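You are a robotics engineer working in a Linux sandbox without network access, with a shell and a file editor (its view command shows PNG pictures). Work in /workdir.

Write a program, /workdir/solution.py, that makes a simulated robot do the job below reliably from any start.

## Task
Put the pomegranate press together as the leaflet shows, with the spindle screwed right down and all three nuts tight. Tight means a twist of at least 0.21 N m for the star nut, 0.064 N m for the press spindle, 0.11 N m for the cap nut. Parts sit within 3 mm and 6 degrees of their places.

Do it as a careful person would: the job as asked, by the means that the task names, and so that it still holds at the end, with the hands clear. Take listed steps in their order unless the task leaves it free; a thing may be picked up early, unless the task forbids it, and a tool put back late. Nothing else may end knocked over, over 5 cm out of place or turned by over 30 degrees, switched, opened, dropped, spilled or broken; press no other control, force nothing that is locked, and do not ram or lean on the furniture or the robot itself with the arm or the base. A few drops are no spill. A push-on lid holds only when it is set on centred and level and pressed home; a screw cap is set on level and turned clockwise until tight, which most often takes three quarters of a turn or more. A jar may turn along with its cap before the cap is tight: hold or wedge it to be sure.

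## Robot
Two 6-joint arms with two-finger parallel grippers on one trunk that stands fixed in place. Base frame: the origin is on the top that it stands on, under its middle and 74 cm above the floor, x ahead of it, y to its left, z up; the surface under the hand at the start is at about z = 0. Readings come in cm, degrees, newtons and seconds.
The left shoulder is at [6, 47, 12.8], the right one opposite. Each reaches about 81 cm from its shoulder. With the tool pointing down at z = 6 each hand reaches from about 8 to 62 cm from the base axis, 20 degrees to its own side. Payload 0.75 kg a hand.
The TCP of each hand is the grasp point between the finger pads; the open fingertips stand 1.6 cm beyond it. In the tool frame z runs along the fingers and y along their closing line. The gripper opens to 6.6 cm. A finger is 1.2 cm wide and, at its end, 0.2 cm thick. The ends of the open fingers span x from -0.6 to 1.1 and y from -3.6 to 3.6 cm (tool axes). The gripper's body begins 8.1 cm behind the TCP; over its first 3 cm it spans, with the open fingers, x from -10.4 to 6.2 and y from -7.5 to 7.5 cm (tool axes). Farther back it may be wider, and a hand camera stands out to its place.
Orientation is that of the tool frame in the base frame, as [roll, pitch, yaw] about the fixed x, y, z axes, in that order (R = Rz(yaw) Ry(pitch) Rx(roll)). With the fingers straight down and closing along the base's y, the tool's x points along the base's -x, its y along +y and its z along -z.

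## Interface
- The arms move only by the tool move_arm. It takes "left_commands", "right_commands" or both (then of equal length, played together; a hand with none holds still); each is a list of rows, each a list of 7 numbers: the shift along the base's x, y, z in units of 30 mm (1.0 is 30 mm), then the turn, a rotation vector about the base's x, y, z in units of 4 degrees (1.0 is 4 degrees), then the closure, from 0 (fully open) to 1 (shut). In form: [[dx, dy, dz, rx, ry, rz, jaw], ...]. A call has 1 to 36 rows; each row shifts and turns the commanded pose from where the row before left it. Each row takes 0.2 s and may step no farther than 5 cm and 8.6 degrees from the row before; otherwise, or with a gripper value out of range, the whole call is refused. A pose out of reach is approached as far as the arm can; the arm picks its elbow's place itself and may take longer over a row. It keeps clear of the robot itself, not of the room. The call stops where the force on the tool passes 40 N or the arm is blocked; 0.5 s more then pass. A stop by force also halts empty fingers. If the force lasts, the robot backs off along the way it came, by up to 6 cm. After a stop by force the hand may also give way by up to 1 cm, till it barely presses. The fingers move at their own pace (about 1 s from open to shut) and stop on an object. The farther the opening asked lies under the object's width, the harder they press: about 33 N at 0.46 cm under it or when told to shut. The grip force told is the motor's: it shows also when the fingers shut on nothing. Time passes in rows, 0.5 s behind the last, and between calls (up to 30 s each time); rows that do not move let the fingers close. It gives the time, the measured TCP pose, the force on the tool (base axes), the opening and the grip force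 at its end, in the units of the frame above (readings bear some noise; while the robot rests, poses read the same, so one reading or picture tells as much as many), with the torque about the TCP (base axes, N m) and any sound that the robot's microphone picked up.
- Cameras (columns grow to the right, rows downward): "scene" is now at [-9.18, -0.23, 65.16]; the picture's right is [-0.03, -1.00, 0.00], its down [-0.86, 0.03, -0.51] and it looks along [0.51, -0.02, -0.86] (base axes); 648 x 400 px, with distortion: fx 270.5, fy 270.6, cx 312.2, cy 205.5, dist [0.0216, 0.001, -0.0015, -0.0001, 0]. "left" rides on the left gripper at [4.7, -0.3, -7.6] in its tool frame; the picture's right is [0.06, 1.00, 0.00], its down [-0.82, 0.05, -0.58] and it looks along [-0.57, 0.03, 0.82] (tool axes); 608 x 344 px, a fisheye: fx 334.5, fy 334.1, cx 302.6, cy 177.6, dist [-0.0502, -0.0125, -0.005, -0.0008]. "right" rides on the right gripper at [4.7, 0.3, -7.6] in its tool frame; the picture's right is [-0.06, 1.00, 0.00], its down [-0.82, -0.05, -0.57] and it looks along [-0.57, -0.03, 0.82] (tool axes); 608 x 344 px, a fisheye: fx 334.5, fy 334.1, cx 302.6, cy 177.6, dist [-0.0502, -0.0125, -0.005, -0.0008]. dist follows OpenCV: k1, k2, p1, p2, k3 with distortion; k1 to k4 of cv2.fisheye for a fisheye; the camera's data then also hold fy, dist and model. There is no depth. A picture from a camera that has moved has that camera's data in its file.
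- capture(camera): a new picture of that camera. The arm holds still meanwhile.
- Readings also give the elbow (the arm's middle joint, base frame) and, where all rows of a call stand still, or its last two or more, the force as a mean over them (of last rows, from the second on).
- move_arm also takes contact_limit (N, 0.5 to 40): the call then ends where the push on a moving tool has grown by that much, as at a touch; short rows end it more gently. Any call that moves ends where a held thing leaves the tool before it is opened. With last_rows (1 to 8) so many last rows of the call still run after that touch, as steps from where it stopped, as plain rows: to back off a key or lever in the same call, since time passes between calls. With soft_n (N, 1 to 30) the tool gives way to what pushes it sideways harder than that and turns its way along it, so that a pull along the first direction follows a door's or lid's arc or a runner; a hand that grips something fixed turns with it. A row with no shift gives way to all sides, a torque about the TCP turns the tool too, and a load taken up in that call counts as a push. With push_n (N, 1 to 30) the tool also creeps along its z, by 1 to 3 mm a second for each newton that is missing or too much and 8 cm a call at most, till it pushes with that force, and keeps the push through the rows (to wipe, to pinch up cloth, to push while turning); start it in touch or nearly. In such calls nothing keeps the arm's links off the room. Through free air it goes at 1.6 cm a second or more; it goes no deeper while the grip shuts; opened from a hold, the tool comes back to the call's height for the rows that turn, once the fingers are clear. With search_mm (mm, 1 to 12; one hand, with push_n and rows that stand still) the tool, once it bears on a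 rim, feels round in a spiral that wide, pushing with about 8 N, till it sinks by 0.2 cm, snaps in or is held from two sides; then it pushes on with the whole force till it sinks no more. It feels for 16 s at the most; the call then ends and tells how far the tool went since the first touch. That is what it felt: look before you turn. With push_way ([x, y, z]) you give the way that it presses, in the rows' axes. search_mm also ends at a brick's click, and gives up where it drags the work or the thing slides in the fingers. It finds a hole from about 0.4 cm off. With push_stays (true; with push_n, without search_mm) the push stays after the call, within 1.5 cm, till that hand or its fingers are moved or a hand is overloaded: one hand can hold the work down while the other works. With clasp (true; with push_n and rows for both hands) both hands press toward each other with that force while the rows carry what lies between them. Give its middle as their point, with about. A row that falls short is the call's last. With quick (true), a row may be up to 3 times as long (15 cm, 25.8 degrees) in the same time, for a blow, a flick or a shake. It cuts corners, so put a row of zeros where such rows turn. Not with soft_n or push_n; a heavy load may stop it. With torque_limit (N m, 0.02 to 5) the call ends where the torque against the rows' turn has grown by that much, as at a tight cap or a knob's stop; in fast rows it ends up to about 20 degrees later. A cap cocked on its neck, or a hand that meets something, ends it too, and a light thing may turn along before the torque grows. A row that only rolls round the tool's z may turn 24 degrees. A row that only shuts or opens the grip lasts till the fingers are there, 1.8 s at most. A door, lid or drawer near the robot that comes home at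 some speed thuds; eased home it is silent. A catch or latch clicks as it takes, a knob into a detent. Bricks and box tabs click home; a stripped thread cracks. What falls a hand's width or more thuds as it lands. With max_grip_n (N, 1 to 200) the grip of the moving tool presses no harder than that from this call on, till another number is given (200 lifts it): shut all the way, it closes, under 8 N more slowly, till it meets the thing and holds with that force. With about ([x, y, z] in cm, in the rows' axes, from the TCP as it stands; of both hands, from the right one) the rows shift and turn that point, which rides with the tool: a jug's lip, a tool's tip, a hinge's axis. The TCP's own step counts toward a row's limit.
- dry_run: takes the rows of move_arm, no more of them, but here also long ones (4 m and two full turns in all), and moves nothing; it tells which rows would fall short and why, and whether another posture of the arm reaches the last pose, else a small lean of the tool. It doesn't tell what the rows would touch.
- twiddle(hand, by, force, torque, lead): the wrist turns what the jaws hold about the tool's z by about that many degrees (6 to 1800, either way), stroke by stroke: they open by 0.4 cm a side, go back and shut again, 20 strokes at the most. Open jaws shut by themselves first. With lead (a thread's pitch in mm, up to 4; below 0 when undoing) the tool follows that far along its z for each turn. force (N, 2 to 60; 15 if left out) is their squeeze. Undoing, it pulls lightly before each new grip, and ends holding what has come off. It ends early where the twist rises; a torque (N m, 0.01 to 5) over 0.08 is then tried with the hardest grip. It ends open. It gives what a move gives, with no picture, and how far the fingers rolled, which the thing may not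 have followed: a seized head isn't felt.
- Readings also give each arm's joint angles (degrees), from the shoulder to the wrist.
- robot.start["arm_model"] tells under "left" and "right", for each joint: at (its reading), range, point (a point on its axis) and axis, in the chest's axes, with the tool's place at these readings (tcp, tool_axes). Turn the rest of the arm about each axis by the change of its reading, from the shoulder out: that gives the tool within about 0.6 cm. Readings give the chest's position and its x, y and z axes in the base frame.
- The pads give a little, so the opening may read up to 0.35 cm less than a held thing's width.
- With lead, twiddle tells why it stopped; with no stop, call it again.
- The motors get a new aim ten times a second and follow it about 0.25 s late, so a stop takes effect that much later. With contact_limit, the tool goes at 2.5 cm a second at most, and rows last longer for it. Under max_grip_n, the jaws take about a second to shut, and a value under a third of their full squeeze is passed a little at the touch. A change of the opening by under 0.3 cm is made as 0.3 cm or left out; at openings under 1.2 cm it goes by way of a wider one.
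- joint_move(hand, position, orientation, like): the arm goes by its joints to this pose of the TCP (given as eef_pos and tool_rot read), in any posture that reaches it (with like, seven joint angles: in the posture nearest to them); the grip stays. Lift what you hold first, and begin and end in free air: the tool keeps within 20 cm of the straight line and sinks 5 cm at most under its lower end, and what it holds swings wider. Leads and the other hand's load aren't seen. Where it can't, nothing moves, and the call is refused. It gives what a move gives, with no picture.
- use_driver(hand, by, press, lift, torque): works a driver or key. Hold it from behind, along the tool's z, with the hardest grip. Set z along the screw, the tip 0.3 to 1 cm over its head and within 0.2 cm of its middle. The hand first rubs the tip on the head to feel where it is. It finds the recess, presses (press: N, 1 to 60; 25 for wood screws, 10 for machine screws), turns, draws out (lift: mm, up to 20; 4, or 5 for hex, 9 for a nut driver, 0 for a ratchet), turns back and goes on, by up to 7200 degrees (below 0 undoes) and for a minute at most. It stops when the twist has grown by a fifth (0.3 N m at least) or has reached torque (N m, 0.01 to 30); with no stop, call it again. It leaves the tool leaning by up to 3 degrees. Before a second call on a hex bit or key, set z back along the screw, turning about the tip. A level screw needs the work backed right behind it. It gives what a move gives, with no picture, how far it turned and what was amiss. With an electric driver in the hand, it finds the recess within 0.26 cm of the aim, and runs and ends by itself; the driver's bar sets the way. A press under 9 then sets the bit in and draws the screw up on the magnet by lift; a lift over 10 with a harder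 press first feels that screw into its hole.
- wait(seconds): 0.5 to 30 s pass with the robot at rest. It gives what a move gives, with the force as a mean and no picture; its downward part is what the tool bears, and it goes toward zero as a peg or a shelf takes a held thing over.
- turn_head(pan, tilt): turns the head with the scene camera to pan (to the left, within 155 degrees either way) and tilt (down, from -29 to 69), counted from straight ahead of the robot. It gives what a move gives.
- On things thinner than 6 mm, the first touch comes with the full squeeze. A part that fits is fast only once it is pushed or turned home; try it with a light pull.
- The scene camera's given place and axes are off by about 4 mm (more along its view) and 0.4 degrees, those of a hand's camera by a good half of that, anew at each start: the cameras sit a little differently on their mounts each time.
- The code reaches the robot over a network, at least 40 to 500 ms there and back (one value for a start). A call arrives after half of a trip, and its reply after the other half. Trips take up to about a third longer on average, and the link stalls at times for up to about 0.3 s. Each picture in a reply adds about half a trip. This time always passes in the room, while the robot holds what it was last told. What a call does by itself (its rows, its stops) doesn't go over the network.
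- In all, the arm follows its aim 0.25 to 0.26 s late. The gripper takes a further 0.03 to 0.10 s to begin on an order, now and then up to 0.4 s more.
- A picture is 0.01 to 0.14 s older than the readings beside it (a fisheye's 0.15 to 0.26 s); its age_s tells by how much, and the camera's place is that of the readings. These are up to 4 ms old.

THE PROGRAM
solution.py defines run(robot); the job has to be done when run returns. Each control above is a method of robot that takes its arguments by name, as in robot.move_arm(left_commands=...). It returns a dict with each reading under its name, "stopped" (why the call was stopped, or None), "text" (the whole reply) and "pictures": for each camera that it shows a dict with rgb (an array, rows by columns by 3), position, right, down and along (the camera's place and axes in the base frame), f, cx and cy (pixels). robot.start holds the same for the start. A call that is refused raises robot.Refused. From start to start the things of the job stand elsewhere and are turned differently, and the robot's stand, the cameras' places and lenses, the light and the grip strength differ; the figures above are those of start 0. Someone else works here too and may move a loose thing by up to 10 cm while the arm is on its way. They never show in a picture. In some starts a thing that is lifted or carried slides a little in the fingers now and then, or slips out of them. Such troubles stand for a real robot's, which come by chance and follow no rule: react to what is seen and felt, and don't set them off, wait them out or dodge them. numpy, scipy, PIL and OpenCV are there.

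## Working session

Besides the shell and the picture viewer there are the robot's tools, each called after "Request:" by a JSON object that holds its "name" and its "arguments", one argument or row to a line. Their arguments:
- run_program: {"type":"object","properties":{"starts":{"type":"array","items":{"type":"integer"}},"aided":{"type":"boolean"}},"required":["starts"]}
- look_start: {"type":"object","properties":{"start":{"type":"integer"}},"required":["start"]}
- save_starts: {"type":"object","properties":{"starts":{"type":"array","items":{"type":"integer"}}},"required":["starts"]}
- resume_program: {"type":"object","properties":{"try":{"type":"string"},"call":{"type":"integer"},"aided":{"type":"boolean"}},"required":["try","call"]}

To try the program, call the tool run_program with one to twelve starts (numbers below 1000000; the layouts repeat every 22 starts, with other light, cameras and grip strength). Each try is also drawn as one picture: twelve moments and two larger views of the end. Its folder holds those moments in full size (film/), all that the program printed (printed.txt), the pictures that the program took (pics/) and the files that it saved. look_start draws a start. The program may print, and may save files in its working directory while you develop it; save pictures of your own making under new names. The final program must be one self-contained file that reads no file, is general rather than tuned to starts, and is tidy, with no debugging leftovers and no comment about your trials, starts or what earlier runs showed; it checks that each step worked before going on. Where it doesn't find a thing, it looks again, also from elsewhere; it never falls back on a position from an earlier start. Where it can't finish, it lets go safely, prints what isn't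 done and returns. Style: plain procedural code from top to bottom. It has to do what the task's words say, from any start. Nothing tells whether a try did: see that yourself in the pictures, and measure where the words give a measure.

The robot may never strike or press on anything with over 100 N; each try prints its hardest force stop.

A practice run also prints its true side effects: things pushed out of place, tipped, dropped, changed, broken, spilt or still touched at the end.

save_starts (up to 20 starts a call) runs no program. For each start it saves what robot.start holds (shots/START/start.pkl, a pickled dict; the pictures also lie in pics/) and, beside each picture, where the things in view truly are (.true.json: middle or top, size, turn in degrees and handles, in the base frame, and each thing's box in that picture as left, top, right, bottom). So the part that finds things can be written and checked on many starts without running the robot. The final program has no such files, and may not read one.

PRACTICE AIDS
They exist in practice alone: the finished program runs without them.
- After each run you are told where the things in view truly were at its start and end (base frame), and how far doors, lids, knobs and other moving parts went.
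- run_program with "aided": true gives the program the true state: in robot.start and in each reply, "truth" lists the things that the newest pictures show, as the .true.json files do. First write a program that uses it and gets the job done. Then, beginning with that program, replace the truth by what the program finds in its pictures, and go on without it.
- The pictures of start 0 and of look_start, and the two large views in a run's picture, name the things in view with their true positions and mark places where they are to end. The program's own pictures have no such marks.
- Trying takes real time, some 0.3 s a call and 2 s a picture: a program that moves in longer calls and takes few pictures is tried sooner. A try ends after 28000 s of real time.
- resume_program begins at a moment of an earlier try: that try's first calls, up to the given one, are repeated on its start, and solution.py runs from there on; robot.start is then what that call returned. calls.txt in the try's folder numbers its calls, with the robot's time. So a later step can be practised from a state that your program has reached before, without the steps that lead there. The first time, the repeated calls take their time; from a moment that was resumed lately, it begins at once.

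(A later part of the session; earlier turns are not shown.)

```bash
cd /workdir; cat src/k_put.py; cat e10.py
```

```text
from j_take import *
# ---------------------------------------------------------------- putting parts on

GOOD_MATCH, POOR_MATCH = 0.3, 0.15
WITH_PLAY = ("cup", "catcher", "disc", "basket", "plunger")
HIDES_BASE = ("pan", "bar", "spindle")
HELD_TURNS = {"pan": (0, -3.5, 3.5), "basket": (0, -3.5, 3.5), "grip": (0, -7, 7, 15), "spindle": (0, -22, 22, 45)}
EASILY_TIPPED = ("pan", "plunger", "spindle")
WIDER_SWINGS = (0.22, 0.33, 0.45)
AIMS = [(0, 0, 0), (0, 0, 0)] + [(*xy, 0.8 * (-1) ** k) for k, xy in enumerate(circle(0.19, 6)[[0, 3, 2, 5, 4, 1]])]


def measure_held(job, arm, view, touched=False, solids=()):
    """Fits the held part to a picture. It may sit as before, have slid a little or have swung between the pads."""
    thing, hold, solids = arm.load, arm.load.parent, list(solids)
    start, found, swings = hold.T, [], thing.spec.width < 1
    spread = np.array((0.15, 0.12, 0.2, 2, 3, 5) if swings else (0.12, 0.08, 0.2, 1, 0.7, 20))
    guesses = [(1, start)] + [(0.8, start @ pose(UP * slid)) for slid in (-0.3, -0.6, -0.9, 0.3, 0.6, 0.9)]
    guesses += [(0.75, start @ nod(swing)) for swing in (4, -4, 9, -9, 15, -15)] * (swings or touched)
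    turns = HELD_TURNS.get(thing.kind, (0,))
    for weight, T in guesses:
        for turn, (reaches, leeway) in itertools.product(turns, (((2, 2), 0.15), ((6, 3, 2), 0.5))):
            hold.prior, hold.T, hold.sigma = T @ spin(turn), T @ spin(turn), spread * leeway
            fit([(view, [thing], solids)], reaches)
            match = agreement(view, [thing], solids)
            found.append((match * weight * np.exp(-norm(as_six(inv(T) @ hold.T) / spread) ** 2 / 16), match, hold.T))
        if best_of(found)[1] > 0.85 * max(thing.held_match, GOOD_MATCH):
            break
    for swing in (0, -12, 12, -25, 25):
        if best_of(found)[1] < 0.24:
            hold.prior, hold.T, hold.sigma = start @ nod(swing), start @ nod(swing), np.array((0.4, 0.1, 0.4, 3, 3, 8))
            match = search(view, hold, [thing], solids, 1.0, turns)
            found.append((match * (0.5 if swing else 0.65), match, hold.T))
    _, match, hold.T = best_of(found)
    hold.sigma = np.zeros(6)
    draw(view, [thing], solids, f'{thing.name} {match:.2f}')  #DBG
    print('   held', round(match, 2), len(found), as_six(inv(start) @ hold.T))  #DBG
    return match


def aim_view(view, thing):
    """For a part with one guide, the edges near that guide count most."""
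    view.focus = None if thing is None or is_keyed(thing) else apply(thing.holder.T, (*thing.seat[:2], thing.spec.entry))


def measure_base(job, arm, view, radius):
    """Fits the base, with the parts on it, to a picture. Where it fits badly, it may have been pushed aside."""
    base, found = job.things["base"], []
    start = flat(*base.T[:2, 3], 0, yaw_of(base.T))
    tries = [(radius, (0,), 0.5, 1)] if radius < 0.3 else [(radius, range(-6, 7, 3), 3, 1), (3.0, range(-18, 19, 3), 6, 0.85)]
    aim_view(view, arm.load)
    for reach, turns, turn, weight in tries:
        parts = [frame(part.T, (*[0.12 if part.kind in WITH_PLAY else 0.05] * 2, 0.05, 0, 0, 0.5 * is_keyed(part)), base, part.shape)
                 for part in with_parts(job, base)[1:]]
        base.prior = base.T = start
        base.sigma = np.array([reach, reach, 0.12, 0.25, 0.25, turn])
        match = search(view, base, [base] + parts, [arm.load] if arm.load else [], reach, turns)
        found.append((match * weight * (weight == 1 or match > GOOD_MATCH), match, base.T))
        if match > GOOD_MATCH or tilt_of(world(view.camera)) < 125:
            break
    _, match, base.T = best_of(found)
    base.sigma, view.focus = np.zeros(6), None
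    return match


def lined_up(arm, aim=(0, 0, 0)):
    """The tool's pose that has the held part on its seat, with the least turn from how it is now."""
    thing = arm.load
    return thing.holder.T @ flat(*np.add(thing.seat, (*aim[:2], 0)), turn_on_seat(thing) + aim[2]) @ inv(in_hand(arm))


def height_over(arm, T):
    """How far the held part is above the place that it has with the tool at T."""
    return -miss(arm, T, in_hand(arm)[:3, 3])[2]


def wiggle(job, arm, start, end, radius, twist=0.0):
    """Goes from one pose to another close by while the wrist swings the held part round in a rosette."""
    point, t = in_hand(arm)[:3, 3], np.linspace(0, 1, 64 if radius > 0.2 else 18 if arm.load.kind == "pan" else 32)
    swing, angle = radius * np.sin(np.pi * t) ** 0.7, 0.74 * np.arange(len(t))
    offsets = np.c_[swing * np.cos(angle), swing * np.sin(angle), twist * np.sin(4 * np.pi * t)]
    J = np.array([-miss(arm, hand_pose(arm), point, arm.q + 0.1 * np.eye(6)[j])[[0, 1, 5]] for j in (3, 4, 5)]).T / 0.1
    path = arm.q + np.linspace(fine_step(arm, start, point), fine_step(arm, end, point), len(t))
    path[:, 3:] += np.clip(np.linalg.solve(J, offsets.T).T, -20, 20)
    follow(job, arm, list(path), free=False)


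def lower(job, arm, T, height, swings, enough=0.0):
    """Takes the held part down to a height over its place, swinging it round where it catches. False if it stays caught."""
    for radius in swings:
        if radius:
            twist = 7 * radius * (arm.load.kind in ("pan", "bar", "grip"))
            wiggle(job, arm, raised(T, height_over(arm, T) - 0.05), raised(T, height), radius, twist)
        else:
            slide(job, arm, raised(T, height), 0.4, free=False)
        print('   down', round(height, 2), radius, round(height_over(arm, T), 2), miss(arm, T, in_hand(arm)[:3, 3])[:2], job.reply[arm.side + '_force'])  #DBG
        if height_over(arm, T) < max(enough, max(height, -0.05) + (0.33 if 0 < radius < 0.2 else 0.45)):
            return True
    return False


def carry_over(job, arm, wrist=None):
    """Brings the held part over its seat, if asked with the wrist's roll near some angle."""
    thing = arm.load
    choices = [(score - (0 if wrist is None else abs(motor_angles(arm, T)[5] - wrist) / 60), T)
               for score, T in seat_choices(job, arm, thing, inv(in_hand(arm))) if score > -0.2]
    room = surroundings(job, arm)
    for _, T in sorted(choices, key=lambda choice: -choice[0])[:6]:
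        if plan(arm, room, raised(T, thing.hover), 0.9):
            return travel(job, arm, raised(T, thing.hover))
    raise Trouble(f"the {thing.name} can't be brought to its place")


def look_past_load(job, arm, view):
    """A picture from a little aside, where more of the base and its parts show beside the held part."""
    here, room = hand_pose(arm), surroundings(job, arm)
    bodies = [job.things["bar"]] * 3 * job.things["bar"].done + with_parts(job, arm.load.holder)
    choices = []
    for shift in lattice((-12, 12), (-12, 12), (-6 * arm.load.lying, 0), 3):
        if ease(arm, room, [shifted(here, shift)]) > 1.8:
            moved = [frame(shifted(world(body), -shift), shape=body.shape) for body in bodies if body.kind not in WITH_PLAY]
            shown = sum(len(visible_edges(view, body, [arm.load]).index) for body in moved)
            choices.append((np.log(shown + 20) - 0.025 * norm(shift), shifted(here, shift)))
    if choices:
        approach(job, arm, best_of(choices)[1])
    return hand_view(job, arm)


def line_up(job, arm, aim, touched):
    """Brings the held part just over its guide, off by the aim (x, y, turn). Gives the tool's pose at the seat."""
    thing = arm.load
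    view = hand_view(job, arm)
    if measure_held(job, arm, view, touched) < POOR_MATCH:
        raise Trouble(f"the {thing.name} does not sit in the fingers as it should")
    base = 0 if thing.kind in HIDES_BASE else measure_base(job, arm, view, 0.8)
    for _ in range(2):
        if base < 0.2:
            view = look_past_load(job, arm, view)
            base = measure_base(job, arm, view, 0.8)
    print('  line up', round(base, 2), as_six(thing.parent.T))  #DBG
    if base < 0.2:
        raise Trouble(f"the place of the {thing.name} is not seen as it should be")
    if norm(miss(arm, lined_up(arm))[:2]) > 1:
        approach(job, arm, raised(lined_up(arm), thing.hover))
    slide(job, arm, raised(lined_up(arm), thing.depth + 0.6), 0.5)
    view = hand_view(job, arm)
    thing.held_match = measure_held(job, arm, view)
    if not is_keyed(thing):
        measure_base(job, arm, view, 0.25)
    debug_truth(job, arm)  #DBG
    T = lined_up(arm, aim)
    settle(job, arm, raised(T, thing.depth + 0.3), in_hand(arm)[:3, 3])
    return T


def stages(thing, down_to):
    """Heights over the seat by which the part is lowered, each with the swing that eases it past an edge there."""
    last, steps = down_to - 0.3, [(thing.depth - 0.7, 0.13)]
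    if thing.spec.entry == ROD_TOP:
        steps += [(THREAD_END + 0.3 - thing.seat[2], 0), (THREAD_END - 0.6 - thing.seat[2], 0.16)]
    steps += [(height, 0) for height in np.arange(steps[-1][0] - 1.6, last + 0.5, -1.6)]
    steps = [step for step in steps if step[0] > last + 0.05]
    return steps + [(last, 0 if steps else 0.13)]


def is_threaded(job, arm):
    """A part that has missed its guide tips or slides between the pads instead of going down."""
    thing = arm.load
    match = measure_held(job, arm, hand_view(job, arm), True, with_parts(job, thing.holder))
    T = inv(thing.holder.T) @ world(thing)
    ends = apply(T, [(x * is_keyed(thing), 0, 0) for x in RODS])[:, 2]
    print('   threaded', round(match, 2), ends - thing.spec.entry, round(tilt_of(T), 1), truly(job, thing))  #DBG
    sunk = thing.spec.entry - ends.max() > (0.45 if thing.kind == "washer" else 0.25)
    return sunk and match > 0.4 * thing.held_match and tilt_of(T) < (5 if is_keyed(thing) else 9)


def go_down(job, arm, T, down_to):
    """Lowers the part from just over its guide. False if it has missed the guide or stays caught."""
    thing = arm.load
    for count, (height, swing) in enumerate(stages(thing, down_to)):
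        wider = WIDER_SWINGS if count else () if thing.kind in EASILY_TIPPED else WIDER_SWINGS[:2]
        if not lower(job, arm, T, height, (swing, *wider), 0 if count else (down_to + thing.depth) / 2):
            return False
        if count < 2 and thing.kind in HIDES_BASE + ("washer",) and not is_threaded(job, arm):
            return False
    return True


def enter(job, arm, down_to):
    """Threads the held part onto its guide and lowers it to this height over its seat. Gives the seated pose."""
    thing = arm.load
    for attempt, aim in enumerate(AIMS):
        T = line_up(job, arm, aim, attempt > 0)
        if go_down(job, arm, T, down_to):
            return T
        rise(job, arm, thing.hover - height_over(arm, T))
    raise Trouble(f"the {thing.name} does not go into its place")


def centre_on_seat(job, arm, T):
    """Holds a part that has play on its seat just over the middle of that play."""
    point = in_hand(arm)[:3, 3]
    slide(job, arm, raised(T, min(height_over(arm, T), 0.3) + 0.2))
    view = hand_view(job, arm)
    measure_held(job, arm, view, solids=with_parts(job, arm.load.holder))
    measure_base(job, arm, view, 0.25)
    debug_truth(job, arm)  #DBG
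    goal = shifted(T, (apply(lined_up(arm), point) - apply(T, point)) * (1, 1, 0))
    settle(job, arm, raised(goal, height_over(arm, T)), point, 0.04)
    print('   centred', miss(arm, goal, point), (goal - T)[:2, 3])  #DBG


def twist_of(job, arm):
    """The torque against turning clockwise."""
    return -float(np.dot(job.reply[arm.side + "_ft_torque"], hand_pose(arm)[:3, 2]))


def find_square(job, arm):
    """Lowers the grip onto the spindle's square and turns it there till it drops over it."""
    T = enter(job, arm, 1.5)
    slide(job, arm, raised(T, 0.6), 0.4, free=False)
    top = max(height_over(arm, T), 1.15)
    for _ in range(27):
        if height_over(arm, T) < top - 0.3 or twist_of(job, arm) > 0.16:
            break
        before, T = T, T @ in_hand(arm) @ spin(-7) @ inv(in_hand(arm))
        wiggle(job, arm, raised(before, top - 0.6), raised(T, top - 0.7), 0.11)
        print('   keying', round(top, 2), round(height_over(arm, T), 2), round(miss(arm, T)[5], 1), round(twist_of(job, arm), 2))  #DBG
    if not lower(job, arm, lined_up(arm) @ spin(-1), -0.3, (0, *WIDER_SWINGS)):
        raise Trouble("the grip does not go over the square")
    return T


def put_on(job, arm):
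    """Puts the held part on the base and lets go of it."""
    thing = arm.load
    if thing.kind == "grip":
        carry_over(job, arm, wrist=-60)
        T = find_square(job, arm)
    else:
        carry_over(job, arm)
        T = enter(job, arm, thing.spec.slack)
    if thing.kind in WITH_PLAY:
        centre_on_seat(job, arm, T)
    else:
        relax(job, arm)
    put_on_seat(thing)
    arm.load = None
    set_gap(job, arm, min(thing.spec.opening, thing.spec.width + 1.4))
    rise(job, arm, 3)


def shows_plunger(view, plunger, others):
    """The plunger's edges are faint, but its black is easily told from the white disc under it."""
    points = apply(world(plunger), np.c_[np.r_[circle(0.5, 8), circle(1.8, 16)], [5.8] * 8 + [0.45] * 16])
    pixels = pixels_of(view, points)
    pixels = pixels[shows(view, pixels) & unhidden(view, points, others + [plunger])]
    return len(pixels) > 3 and np.median(sample(tints(view), pixels)[:, 0]) < -0.7


def measure_seated(job, arm, thing):
    """Fits the base and a part on it to a new picture. Gives the part's match and its pose on the base."""
    view, found = hand_view(job, arm), []
    thing.parent = None
    if measure_base(job, arm, view, 0.4) > POOR_MATCH:
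        for height in (0, 0.6, 1.2):
            body = frame(raised(flat(*thing.seat, yaw_of(thing.T)), height), parent=thing.holder, shape=thing.shape)
            body.name = thing.name  #DBG
            body.sigma = np.array([0.1, 0.1, 0.4, 1, 1, 0 if thing.kind in ROUND else 10])
            others = [other for other in with_parts(job, thing.holder) if other is not thing]
            match = search(view, body, [body], others, 0.4, ANY_TURN.get(thing.kind, (0,)))
            if thing.kind == "plunger":
                match += 0.1 if shows_plunger(view, body, others) else -0.1
            found.append((match * (1 if height <= thing.spec.slack else 0.8), body.T))
    thing.parent = thing.holder
    print('  seated', *[f'{m:.2f}@{T[2, 3] - thing.seat[2]:.2f}' for m, T in found], best_of(found + [(0, thing.T)])[1][:2, 3] - thing.seat[:2], truly(job, thing))  #DBG
    return best_of(found + [(0, thing.T)])


def check_seated(job, arm, thing):
    """Makes sure, if need be from several sides, that the part is on its seat. If it is not, it counts as loose again."""
    looks, turn = [], yaw_of(thing.T)
    for side in (None, 0, 70, -70):
        if side is not None:
            middle = middle_of(thing.shape, world(thing))
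            bring_camera(job, arm, middle, 18, tool_pose(middle, bearing(middle - SHOULDER[arm.side]) + side))
        match, T = measure_seated(job, arm, thing)
        height = T[2, 3] - thing.seat[2]
        in_place = -0.6 < height < thing.spec.slack + 0.55 and tilt_of(T) < 4
        in_place &= norm(T[:2, 3] - thing.seat[:2]) < 0.45 and not (is_keyed(thing) and abs(wrap(yaw_of(T) - turn)) > 5)
        looks.append((match, T))
        if in_place and match > 0.23:
            thing.T = flat(*thing.seat, turn if is_keyed(thing) else yaw_of(T))
            thing.T = raised(thing.T, max(height, 0) * (thing.kind in THREADS))
            return
    match, T = best_of(looks)
    thing.T, thing.parent, thing.seen = thing.holder.T @ T, None, match > 0.22
    thing.measured, thing.done = thing.seen, False
    raise Trouble(f"the {thing.name} is not on its seat")


# ---------------------------------------------------------------- screwing

STROKE = 150.0
THREADS = {"star": Record(tight=0.21, height=1.85), "spindle": Record(tight=0.064, height=5.8),
           "cap": Record(tight=0.11, height=2.0)}


def upright_over(arm, thing, xy):
    """The tool's pose for turning a screwed part whose axis is at xy on the base."""
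    point = (*xy, thing.seat[2] + THREADS[thing.kind].height)
    poses = [thing.holder.T @ tool_pose(point, azimuth) for azimuth in (90, -90)]
    poses = [(-abs(q[5]), T) for T in poses for q in [motor_angles(arm, T)] if within_limits(q)]
    if not poses:
        raise Trouble(f"the {thing.name} is out of reach")
    return best_of(poses)[1]


def straddle(job, arm, thing):
    """Puts the open fingers round a screwed part, with the wrist's axis on the part's. Gives its height over its seat."""
    set_gap(job, arm, thing.spec.width + 1.5)
    approach(job, arm, raised(upright_over(arm, thing, thing.seat[:2]), 3.5))
    if not arm.aim_known:
        regain_aim(job, arm)
    heights = []
    for height in (1.0, 0.0):
        match, T = measure_seated(job, arm, thing)
        trusted = match > 0.2 and norm(T[:2, 3] - thing.seat[:2]) < 0.35
        goal = raised(upright_over(arm, thing, T[:2, 3] if trusted else thing.seat[:2]), height)
        slide(job, arm, goal, 0.5)
        settle(job, arm, goal, (0, 0, 0.7), 0.05 + 0.1 * height)
        heights += [T[2, 3] - thing.seat[2]] * bool(trusted)
    relax(job, arm)
    return min(heights, default=0.0)


def run_down(job, arm, thing):
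    """Turns the part in long strokes till it meets its seat. The light grip slips there before the base can turn."""
    spec = thing.spec
    for _ in range(11):
        roll(job, arm, -STROKE - arm.q[5])
        close_on(job, arm, thing, spec, 15 / spec.width)
        free = roll(job, arm, STROKE - arm.q[5], torque_limit=0.06)
        print('   stroke', round(arm.q[5]), arm.gap, round(twist_of(job, arm), 2), job.reply[arm.side + '_force'], job.reply[arm.side + '_finger_force'])  #DBG
        set_gap(job, arm, spec.width + 1.1)
        if not free:
            break


def tighten(job, arm, thing, wanted):
    """Turns on in small steps with a hard grip, bearing down so that the base stays put. Gives the twist reached."""
    close_on(job, arm, thing, thing.spec, 200)
    follow(job, arm, [motor_angles(arm, raised(hand_pose(arm), -0.5))], free=False)
    twists, reached = [0.0, 0.0], 0.0
    for step in range(16):
        roll(job, arm, 3)
        twists.append(twist_of(job, arm))
        reached = max(reached, np.mean(twists[-3:]))
        if reached >= wanted or (step > 8 and reached < 0.08):
            break
    print('   tighten', round(reached, 2), np.array(twists[2:]), arm.gap, job.reply[arm.side + '_force'], job.reply[arm.side + '_finger_force'])  #DBG
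    relax(job, arm)
    set_gap(job, arm, thing.spec.width + 1.5)
    return reached


def screw_down(job, arm, thing):
    """Screws a part that rests on its thread right down. The twist aimed at allows for the wrist's own friction."""
    tight, twist, snug = THREADS[thing.kind].tight, 0.0, False
    for _ in range(10):
        height = straddle(job, arm, thing)
        snug = snug and height < 0.4
        if snug:
            twist = tighten(job, arm, thing, tight + 0.1)
        else:
            run_down(job, arm, thing)
        rise(job, arm, 3.5)
        snug = not snug or twist > 0.1
        if twist > tight + 0.075:
            thing.T = flat(*thing.seat, yaw_of(thing.T))
            measure_seated(job, arm, thing)  #DBG
            return
    raise Trouble(f"the {thing.name} does not get tight")
def wig(job, arm, start, end, radius, rows):
    point, t = in_hand(arm)[:3, 3], np.linspace(0, 1, rows)
    swing, angle = radius * np.sin(np.pi * t) ** 0.7, 0.74 * np.arange(len(t))
    offsets = np.c_[swing * np.cos(angle), swing * np.sin(angle), 0*t]
    J = np.array([-miss(arm, hand_pose(arm), point, arm.q + 0.1 * np.eye(6)[j])[[0, 1, 5]] for j in (3, 4, 5)]).T / 0.1
    path = arm.q + np.linspace(fine_step(arm, start, point), fine_step(arm, end, point), len(t))
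    path[:, 3:] += np.clip(np.linalg.solve(J, offsets.T).T, -20, 20)
    follow(job, arm, list(path), free=False)
WAYS={'A':[(0.13,32,-.7)],'B':[(0.2,69,-.35),(0.1,16,-.7)],'C':[(0.3,69,-.2),(0.13,24,-.7)],'D':[(0.15,69,-.7)]}
def trial(job,arm,way):
    thing=arm.load; T=line_up(job,arm,(0,0,0),True); P,est=nearest_true(job,thing); out=[]
    t0=tilt_of(P) if P is not None else -1
    for radius,rows,z in WAYS[way]:
        wig(job,arm,raised(T,height_over(arm,T)-.05),raised(T,thing.depth+z),radius,rows)
        out.append(round(height_over(arm,T)-thing.depth,2))
    m=miss(arm,T,in_hand(arm)[:3,3])[:2]; f=job.reply['right_force']
    is_threaded(job,arm); P,est=nearest_true(job,thing)
    print('TRIAL',thing.kind,way,'shot',SHOT[0],'tilt0',round(t0),'z',out,'miss',m,'f',f,'gap',arm.gap,'true',None if P is None else (P[:3,3]-(thing.seat[0],0,19)).round(2).tolist(),None if P is None else round(tilt_of(P)))
    rise(job,arm,thing.hover-height_over(arm,T))
    return 0 if P is None else tilt_of(P)
def exp(robot):
    PARTS['tube'].seats=on_rods(6.2); PARTS['lying tube'].seats=on_rods(6.2); PARTS['bar'].seats=[(0,0,15.3)]
    job=new_job(robot); keep_trying(job,get_ready); arm=job.arms['right']
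    for name in ('tube 1','tube 2','bar'):
        if not keep_trying(job,fit_part,job.things[name]): return
        mark(job,name)
    rng=np.random.default_rng(int(abs(job.things['base'].T[0,3])*1000))
    for name,count in (('star 1',6),('star 2',6),('washer 1',8),('washer 2',8)):
        thing=job.things[name]; order=list(rng.permutation(4))*3
        for k in range(count):
            try:
                if arm.load is not thing:
                    free_hands(job) if arm.load is not None else None
                    fetch(job,arm,thing); carry_over(job,arm)
                if trial(job,arm,'ABCD'[order[k]])>6: free_hands(job)
            except Trouble as t:
                print('Trouble',t); debug_trouble(job,thing)
                try: free_hands(job); look_round(job)
                except Trouble: pass
                if not thing.seen: break
        mark(job,name)
def run(robot):
    CAP[0]=1700; logged(exp,robot)
```

```bash
cd /workdir; cat src/x_tail.py; cat rp.py; grep -h -B7 "^TRIAL washer" runs/033_start195/log.txt | cut -c1-220 | head -70
```

```text
import pickle, os, sys, time, numpy as np
np.set_printoptions(precision=2,suppress=True,linewidth=250)
np.set_printoptions(legacy='1.25')
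NAMES={'press base':'base','juice cup':'cup','seed catcher':'catcher','juice pan':'pan','drain disc':'disc','press basket':'basket','press plunger':'plunger','spacer tube':'tube','crossbar':'bar','washer':'washer','star nut':'star','press spindle':'spindle','hand grip':'grip','cap nut':'cap'}
def truth_pose(o):
    k=NAMES[o['name']]; c=np.array(o['centre']); T=flat(*c,o['yaw'])@pose(R=rot((o['tilt'],0,0)))
    return T@pose((0,{'base':3.4,'pan':1.58}.get(k,0),-o['size'][2]/2))
def truth_things(truth):
    out={}
    for o in truth or []:
        if o['name'] in NAMES:
            k=NAMES[o['name']]; n=k
            if k in('tube','washer','star'): n=k+(' 2' if k+' 1' in out else ' 1')
            out[n]=truth_pose(o)
    return out
class Spy:
    "records calls and pictures"
    def __init__(s,robot): s.r=robot; s.start=robot.start; s.Refused=robot.Refused; s.log=[]; s.n=0; s.last=robot.start; s.truth=robot.start.get('truth'); s.known=truth_things(s.truth); s.job=None; os.makedirs('shots',exist_ok=True)
    def __getattr__(s,name):
        def call(**kw):
            if s.last.get('time',0)>CAP[0]: raise SystemError('dev time cap')
            r=getattr(s.r,name)(**kw)
            if 'time' in r and 'left_eef_pos' in r: s.last=r
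            for c,p in (r.get('pictures') or {}).items():
                s.truth=r.get('truth'); s.known.update(truth_things(s.truth)); p=dict(p); p['rgb']=cv2.imencode('.jpg',p['rgb'],[1,97,cv2.IMWRITE_JPEG_SAMPLING_FACTOR,0x111111])[1]
                pickle.dump(dict(cam=c,pic=p,truth=r.get('truth'),call=len(s.log)+1,job=frozen(s.job),state={k:v for k,v in s.last.items() if k not in('pictures','text','truth')}),open(f'shots/{s.n:03d}.pkl','wb')); s.n+=1; SHOT[0]=s.n-1
            s.log.append((name,kw,{k:v for k,v in r.items() if k not in('pictures','truth')}))
            extra=[l for l in r.get('text','').split('\n') if any(w in l for w in ('sound','heard','thud','crack','click'))] if name!='capture' else []
            if (r.get('stopped') and 'torque_limit' not in kw) or extra: print('  !!',len(s.log),name,r.get('stopped'),extra)
            return r
        return call
    def save(s,**extra): pickle.dump(dict(log=s.log,**extra),open('data.pkl','wb'))
SHOT=[0]; CAP=[3100]
def debug_trouble(job,th=None):
    if th is None: return
    B=job.robot.known.get('base'); n=len(job.robot.log); open(f'state_t{n}.pkl','wb').write(frozen(job))
    print('  ? call',n,'shot',SHOT[0],'t',job.reply.get('time'),'est',world(th)[:3,3],[(P[:3,3].round(1).tolist(),round(tilt_of(P))) for m,P in job.robot.known.items() if m.split()[0]==th.kind])
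def frozen(job):
    if job is None: return None
    r,rep=job.robot,job.reply; job.robot=None; job.reply={k:v for k,v in rep.items() if k not in('pictures','truth')}
    for t in job.things.values(): t.shape=None
    b=pickle.dumps(job); job.robot,job.reply=r,rep
    for t in job.things.values(): t.shape=SHAPES[t.kind]
    return b
def thaw(b,robot=None):
    job=pickle.loads(b); job.robot=robot; vars(job).setdefault('wall',68.)
    for t in job.things.values():
        t.shape=SHAPES[t.kind]
        vars(t).setdefault('failed',[]); vars(t).setdefault('measured',False); t.holder=job.things['base']
        if hasattr(t,'spec'): t.spec=PARTS.get('lying '*t.lying+t.kind,PARTS[t.kind]); t.hover=t.depth+(2.8 if is_keyed(t) else 1.8); vars(t).setdefault('held_match',1.)
    if robot is not None: robot.job=job
    return job
def mark(job,name):
    open(f'state_{name}.pkl','wb').write(frozen(job)); print(f'== {name} call {len(job.robot.log)} shot {SHOT[0]} t={job.reply.get("time")}',flush=True)
def restore(robot,run,name): return thaw(open(f'/workdir/runs/{run}/state_{name}.pkl','rb').read(),robot)

_search=search
def draw(view,bodies,solids,tag):
    if not view.lens.fisheye: return
    im=cv2.resize((255*(view.rgb[:,:,::-1]/255.)**.75).astype(np.uint8),None,fx=1.5,fy=1.5,interpolation=cv2.INTER_CUBIC) if not hasattr(view,'im') else view.im
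    for b in bodies:
        e=visible_edges(view,b,list(bodies)+list(solids))
        if not len(e.index): continue
        find_edges(e,2); w=edge_errors(e,1.0)[2]
        for p,ww in zip(e.pixels,w): cv2.circle(im,tuple(np.round(((p+.5)*1.5-.5)*16).astype(int)),16,(0,255,0) if ww>.15 else (255,0,255),-1,cv2.LINE_AA,4)
    if not hasattr(view,'im'): view.no=SHOT[0]; view.tag=''
    view.im=im; view.tag+=tag+' '; o=im[::-1,::-1].copy(); cv2.putText(o,f'{view.no} {view.tag}',(4,16),0,.6,(0,255,255),1)
    os.makedirs('fits',exist_ok=True); cv2.imwrite(f'fits/{view.no:03d}.jpg',o,[1,85])
def search(view,body,bodies,solids,*a,**k):
    m=_search(view,body,bodies,solids,*a,**k); draw(view,bodies,solids,f"{getattr(bodies[0],'name','')} {m:.2f}"); return m
def nearest_true(job,th):
    T=truth_things(job.robot.truth); B=job.robot.known.get('base'); est=inv(job.things['base'].T)@world(th)
    c=[inv(B)@P for n,P in T.items() if n.split()[0]==th.kind and B is not None]
    return (min(c,key=lambda P:norm(P[:3,3]-est[:3,3])) if c else None),est
def truly(job,th):
    P,est=nearest_true(job,th); B=job.robot.known.get('base')
    return '' if P is None else f'| true {P[:3,3]} tilt {tilt_of(P):.0f} yaw {yaw_of(P):.0f} base {as_six(B)[[0,1,5]].round(1)}'
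def debug_truth(job,arm):
    th=arm.load; P,est=nearest_true(job,th)
    if P is not None:
        mid=(0,0,th.shape.corners[:,2].max()/2)
        print('  est-true (mid)',apply(est,mid)-apply(P,mid),'tilt',round(tilt_of(est),1),round(tilt_of(P),1),'yaw',round(wrap(yaw_of(est)-yaw_of(P),180),1) if is_keyed(th) else '')
_new_job=new_job; _run=run
def new_job(robot):
    job=_new_job(robot)
    if isinstance(robot,Spy): robot.job=job
    return job
def logged(f,robot):
    "runs f with prints going to log.txt; only a digest is printed"
    import io,contextlib,traceback
    robot=Spy(robot)
    with open('log.txt','w',buffering=1) as out, contextlib.redirect_stdout(out):
        try: f(robot)
        except Exception: print('CRASH',traceback.format_exc()[-900:])
    robot.save(); L=open('log.txt').read().split('\n'); last=[l for l in L if l.startswith('==')][-1:]
    print(last,[l[:70] for l in L if l.startswith(('Trouble','CRASH','Not','The'))][:8])
def run(robot): logged(_run,robot)
import sys,pickle,glob
exec(open('/workdir/build.py').read().split("if __name__")[0])
exec(body(False)); exec(open('/workdir/src/x_tail.py').read())
def rdir(n): return glob.glob(f'/workdir/runs/{n:03d}_*' if isinstance(n,int) else f'/workdir/runs/{n[0]:03d}_start{n[1]}')[0]
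def load(n): return pickle.load(open(rdir(n)+'/data.pkl','rb'))
def state(n,name): return thaw(open(rdir(n)+f'/state_{name}.pkl','rb').read())
def shot(n,i):
    "job (as it was when the picture was taken), view and record of a recorded picture"
    s=pickle.load(open(rdir(n)+f'/shots/{i:03d}.pkl','rb')); p=s['pic']; p['rgb']=cv2.imdecode(p['rgb'],1); job=thaw(s['job'])
    job.robot=Record(capture=lambda camera:{'pictures':{camera:p}},truth=s['truth'],known=truth_things(s['truth']))
    v=make_view(p,frame(shifted(camera_pose(p),job.head_shift))) if s['cam']=='scene' else hand_view(job,job.arms[s['cam']])
    return job,v,s
from mt import mont
def over(view,bodies,solids=(),sc=1.5,crop=False,tag=''):
    im=cv2.resize((255*(view.rgb[:,:,::-1]/255.)**.75).astype(np.uint8),None,fx=sc,fy=sc,interpolation=cv2.INTER_CUBIC); P=[]
    for b in bodies:
        e=visible_edges(view,b,list(bodies)+list(solids))
        if not len(e.index): continue
        find_edges(e,2); w=edge_errors(e,1.0)[2]; P.append((e.pixels+.5)*sc-.5)
        for p,ww in zip(P[-1],w): cv2.circle(im,tuple(np.round(p*16).astype(int)),16,(0,255,0) if ww>.15 else (255,0,255),-1,cv2.LINE_AA,4)
    if crop and P:
        P=np.vstack(P); a=np.maximum(P.min(0)-25,0).astype(int); b=(P.max(0)+25).astype(int); im=im[a[1]:b[1],a[0]:b[0]]
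    im=im[::-1,::-1].copy() if view.lens.fisheye else im
    cv2.putText(im,str(tag),(4,16),0,.6,(0,255,255),1); return im
def dimfit(sights,P,Sg,reaches=(4,3,2,2,1.5)):
    "bodies with .make(P) are rebuilt; frames with sigma are free"
    keys=list(Sg); P0=dict(P); free=[]
    for view,bodies,_ in sights:
        for f in chain(view.camera)+[g for b in bodies for g in chain(b)]:
            if f.sigma.any() and not any(f is g for g in free): free.append(f)
    allb={id(b):b for _,bs,os_ in sights for b in bs+os_ if hasattr(b,'make')}
    sigma=np.r_[np.maximum(np.concatenate([f.sigma for f in free]),1e-5),[Sg[k] for k in keys]]
    for reach in reaches:
      for tol in reach*np.array([.6,.4]):
        made={}
        for b in allb.values():
            if b.make not in made: made[b.make]=[b.make(P)]+[b.make({**P,k:P[k]+.01}) for k in keys]
            b.shape=made[b.make][0]
        H=np.diag(sigma**-2.); pull=H@np.r_[np.concatenate([as_six(inv(f.prior)@f.T) for f in free]),[P[k]-P0[k] for k in keys]]
        for view,bodies,others in sights:
            for b in bodies:
                e=visible_edges(view,b,bodies+others)
                if not len(e.index): continue
                find_edges(e,reach); placed,err,w,g=edge_errors(e,tol); J=edge_jacobian(e,placed,g,free); K=np.zeros((len(err),len(keys)))
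                if hasattr(b,'make'):
                    T=world(b); eye=apply(inv(T),world(view.camera)[:3,3])
                    for j,sh in enumerate(made[b.make][1:]): K[:,j]=(((edges_seen_from(sh,eye)[0][e.index]-e.points)@T[:3,:3].T)*g).sum(1)/.01
                J=np.c_[J,K]; W=J.T*w/tol**2; H+=W@J; pull+=W@err
        st=np.linalg.solve(H,-pull)
        for i,f in enumerate(free): f.T=f.T@from_six(st[6*i:6*i+6])
        for j,k in enumerate(keys): P[k]+=st[6*len(free)+j]
    sd=np.sqrt(np.diag(np.linalg.inv(H)))[6*len(free):]
    print({k:f'{P[k]:.3f}~{s:.3f}' for k,s in zip(keys,sd)})
search=_search
  gap 1.4 32.9
   held 0.42 26 [-0.03 -0.01  0.   -0.   -0.02  0.68]
  line up 0.39 [   0.48   -0.01    1.3    -1.06 -179.7    -0.  ]
   held 0.45 14 [-0.01 -0.    0.02  0.   -0.02  0.25]
  est-true (mid) [ 0.01 -0.    0.01] tilt 0.3 1.0 yaw 
   held 0.42 2 [ 0.   -0.   -0.    0.    0.    0.01]
   threaded 0.42 [-0.01 -0.01] 0.8 | true [-6.73  0.17 19.  ] tilt 1 yaw 51 base [29.3 -6.4 -2. ]
TRIAL washer A shot 89 tilt0 1 z [-0.04] miss [-0.02  0.03] f [0.3, -0.5, 10.6] gap 1.4 true [0.07, 0.17, 0.0] 1
   held 0.42 2 [-0.01  0.01  0.01  0.01 -0.01 -0.36]
  line up 0.4 [   0.5    -0.      1.27   -0.92 -179.72    0.02]
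   held 0.43 2 [-0.01 -0.    0.01 -0.   -0.02  0.39]
  est-true (mid) [0.04 0.02 0.01] tilt 0.1 1.0 yaw 
   held 0.42 2 [ 0.   -0.   -0.01  0.    0.01  0.13]
   threaded 0.42 [-0. -0.] 1.2 | true [-6.73  0.17 19.  ] tilt 2 yaw 51 base [29.3 -6.4 -2. ]
TRIAL washer B shot 92 tilt0 1 z [0.03, -0.01] miss [-0.01  0.03] f [-2.6, -6.6, 4.9] gap 1.4 true [0.07, 0.17, 0.0] 2
   held 0.38 2 [ 0.    0.    0.   -0.   -0.   -0.23]
  line up 0.4 [   0.5    -0.01    1.26   -1.38 -179.74    0.02]
   held 0.43 2 [-0.   -0.   -0.   -0.   -0.    0.04]
  est-true (mid) [-0.01 -0.03  0.01] tilt 0.3 0.0 yaw 
   held 0.45 2 [ 0.01 -0.   -0.01  0.03  0.02  0.07]
   threaded 0.45 [-0.02 -0.02] 0.9 | true [-6.73  0.27 19.  ] tilt 2 yaw 51 base [29.3 -6.4 -2. ]
TRIAL washer D shot 95 tilt0 0 z [-0.03] miss [ 0.03 -0.06] f [-1.2, -3.6, 9.3] gap 1.4 true [0.07, 0.27, 0.0] 2
   held 0.41 2 [ 0.    0.   -0.    0.    0.01 -0.27]
  line up 0.39 [   0.49   -0.01    1.28   -1.11 -179.71    0.07]
   held 0.45 2 [ 0.   -0.   -0.01  0.01  0.01  0.29]
  est-true (mid) [-0.05 -0.   -0.04] tilt 0.1 1.0 yaw 
   held 0.42 2 [ 0.01 -0.   -0.02  0.01  0.02 -0.04]
   threaded 0.42 [-0.07 -0.07] 1.9 | true [-6.73  0.17 19.  ] tilt 4 yaw 52 base [29.3 -6.4 -2. ]
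TRIAL washer C shot 98 tilt0 1 z [-0.04, -0.04] miss [ 0.02 -0.04] f [-0.8, 1.1, 11.4] gap 1.4 true [0.07, 0.17, 0.0] 4
   held 0.4 2 [-0.01  0.    0.01  0.01 -0.01 -0.19]
  line up 0.39 [   0.48   -0.01    1.3    -1.2  -179.69    0.12]
   held 0.43 2 [ 0.01 -0.01 -0.01  0.02  0.01  0.45]
  est-true (mid) [-0.06  0.1  -0.01] tilt 0.2 2.0 yaw 
   held 0.42 2 [ 0.   -0.   -0.01  0.02  0.01  0.01]
   threaded 0.42 [-0.08 -0.08] 1.7 | true [-6.74  0.27 19.  ] tilt 4 yaw 52 base [29.3 -6.4 -2. ]
TRIAL washer A shot 101 tilt0 2 z [-0.09] miss [-0.02 -0.11] f [-0.5, -3.9, 5.7] gap 1.4 true [0.06, 0.27, 0.0] 4
   held 0.38 2 [ 0.    0.01  0.    0.   -0.   -0.37]
  line up 0.4 [   0.47   -0.01    1.32   -1.33 -179.67    0.19]
   held 0.44 2 [-0.   -0.   -0.    0.01  0.    0.33]
  est-true (mid) [-0.05 -0.01 -0.05] tilt 0.6 2.0 yaw 
   held 0.4 2 [ 0.01  0.01 -0.01 -0.    0.01 -0.89]
   threaded 0.4 [-0.52 -0.52] 2.4 | true [-6.73 -0.03 18.5 ] tilt 4 yaw 52 base [29.3 -6.4 -2. ]
TRIAL washer B shot 104 tilt0 2 z [-0.12, -0.55] miss [0.05 0.14] f [-3.4, -10.9, 2.6] gap 1.4 true [0.07, -0.03, -0.5] 4
   held 0.42 2 [-0.01 -0.01  0.02  0.01 -0.01  0.73]
  line up 0.4 [   0.48   -0.01    1.31   -1.61 -179.67    0.21]
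   held 0.45 2 [ 0.   -0.   -0.    0.02  0.01  0.18]
  est-true (mid) [-0.03  0.03 -0.07] tilt 0.3 2.0 yaw 
   held 0.4 2 [ 0.    0.01 -0.01  0.    0.01 -0.89]
   threaded 0.4 [-0.66 -0.66] 1.9 | true [-6.73 -0.03 18.4 ] tilt 4 yaw 52 base [29.3 -6.4 -2. ]
TRIAL washer D shot 107 tilt0 2 z [-0.66] miss [0.03 0.18] f [-1.4, -4.3, 4.6] gap 1.4 true [0.07, -0.03, -0.6] 4
   held 0.43 2 [-0.01 -0.01  0.01  0.01 -0.    0.68]
  line up 0.37 [   0.48   -0.01    1.31   -1.58 -179.66    0.27]
   held 0.45 2 [-0.   -0.   -0.    0.    0.    0.12]
  est-true (mid) [-0.03 -0.01 -0.07] tilt 0.2 2.0 yaw 
   held 0.36 26 [ 0.01  0.   -0.01  0.01  0.02 -0.36]
   threaded 0.36 [-0.94 -0.94] 2.4 | true [-6.73 -0.03 18.1 ] tilt 5 yaw 52 base [29.3 -6.4 -2. ]
TRIAL washer C shot 110 tilt0 2 z [-0.38, -0.92] miss [0.01 0.12] f [0.3, 0.4, 3.3] gap 1.4 true [0.07, -0.03, -0.9] 5
--
  gap 1.4 32.9
   held 0.3 26 [ 0.01 -0.    0.01  0.    0.   -0.65]
  line up 0.46 [  0.44  -0.     1.29  -1.03 179.75  -0.01]
   held 0.37 14 [-0.   -0.01  0.02  0.04 -0.01 -1.49]
  est-true (mid) [ 0.06 -0.12 -0.14] tilt 0.1 1.0 yaw 
   held 0.36 2 [-0.    0.01  0.01  0.02  0.    1.22]
   threaded 0.36 [-0.46 -0.46] 1.4 | true [ 6.78  0.14 18.6 ] tilt 1 yaw -86 base [29.3 -6.4 -2. ]
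TRIAL washer D shot 116 tilt0 1 z [-0.5] miss [-0.15 -0.02] f [-2.0, -3.8, 2.5] gap 1.4 true [-0.02, 0.14, -0.4] 1
   held 0.39 2 [ 0.01 -0.   -0.01  0.02  0.02 -0.29]
  line up 0.45 [  0.44  -0.01   1.28  -1.9  179.75  -0.13]
   held 0.34 2 [-0.    0.   -0.    0.   -0.    0.07]
  est-true (mid) [ 0.09 -0.07 -0.07] tilt 0.2 1.0 yaw 
```

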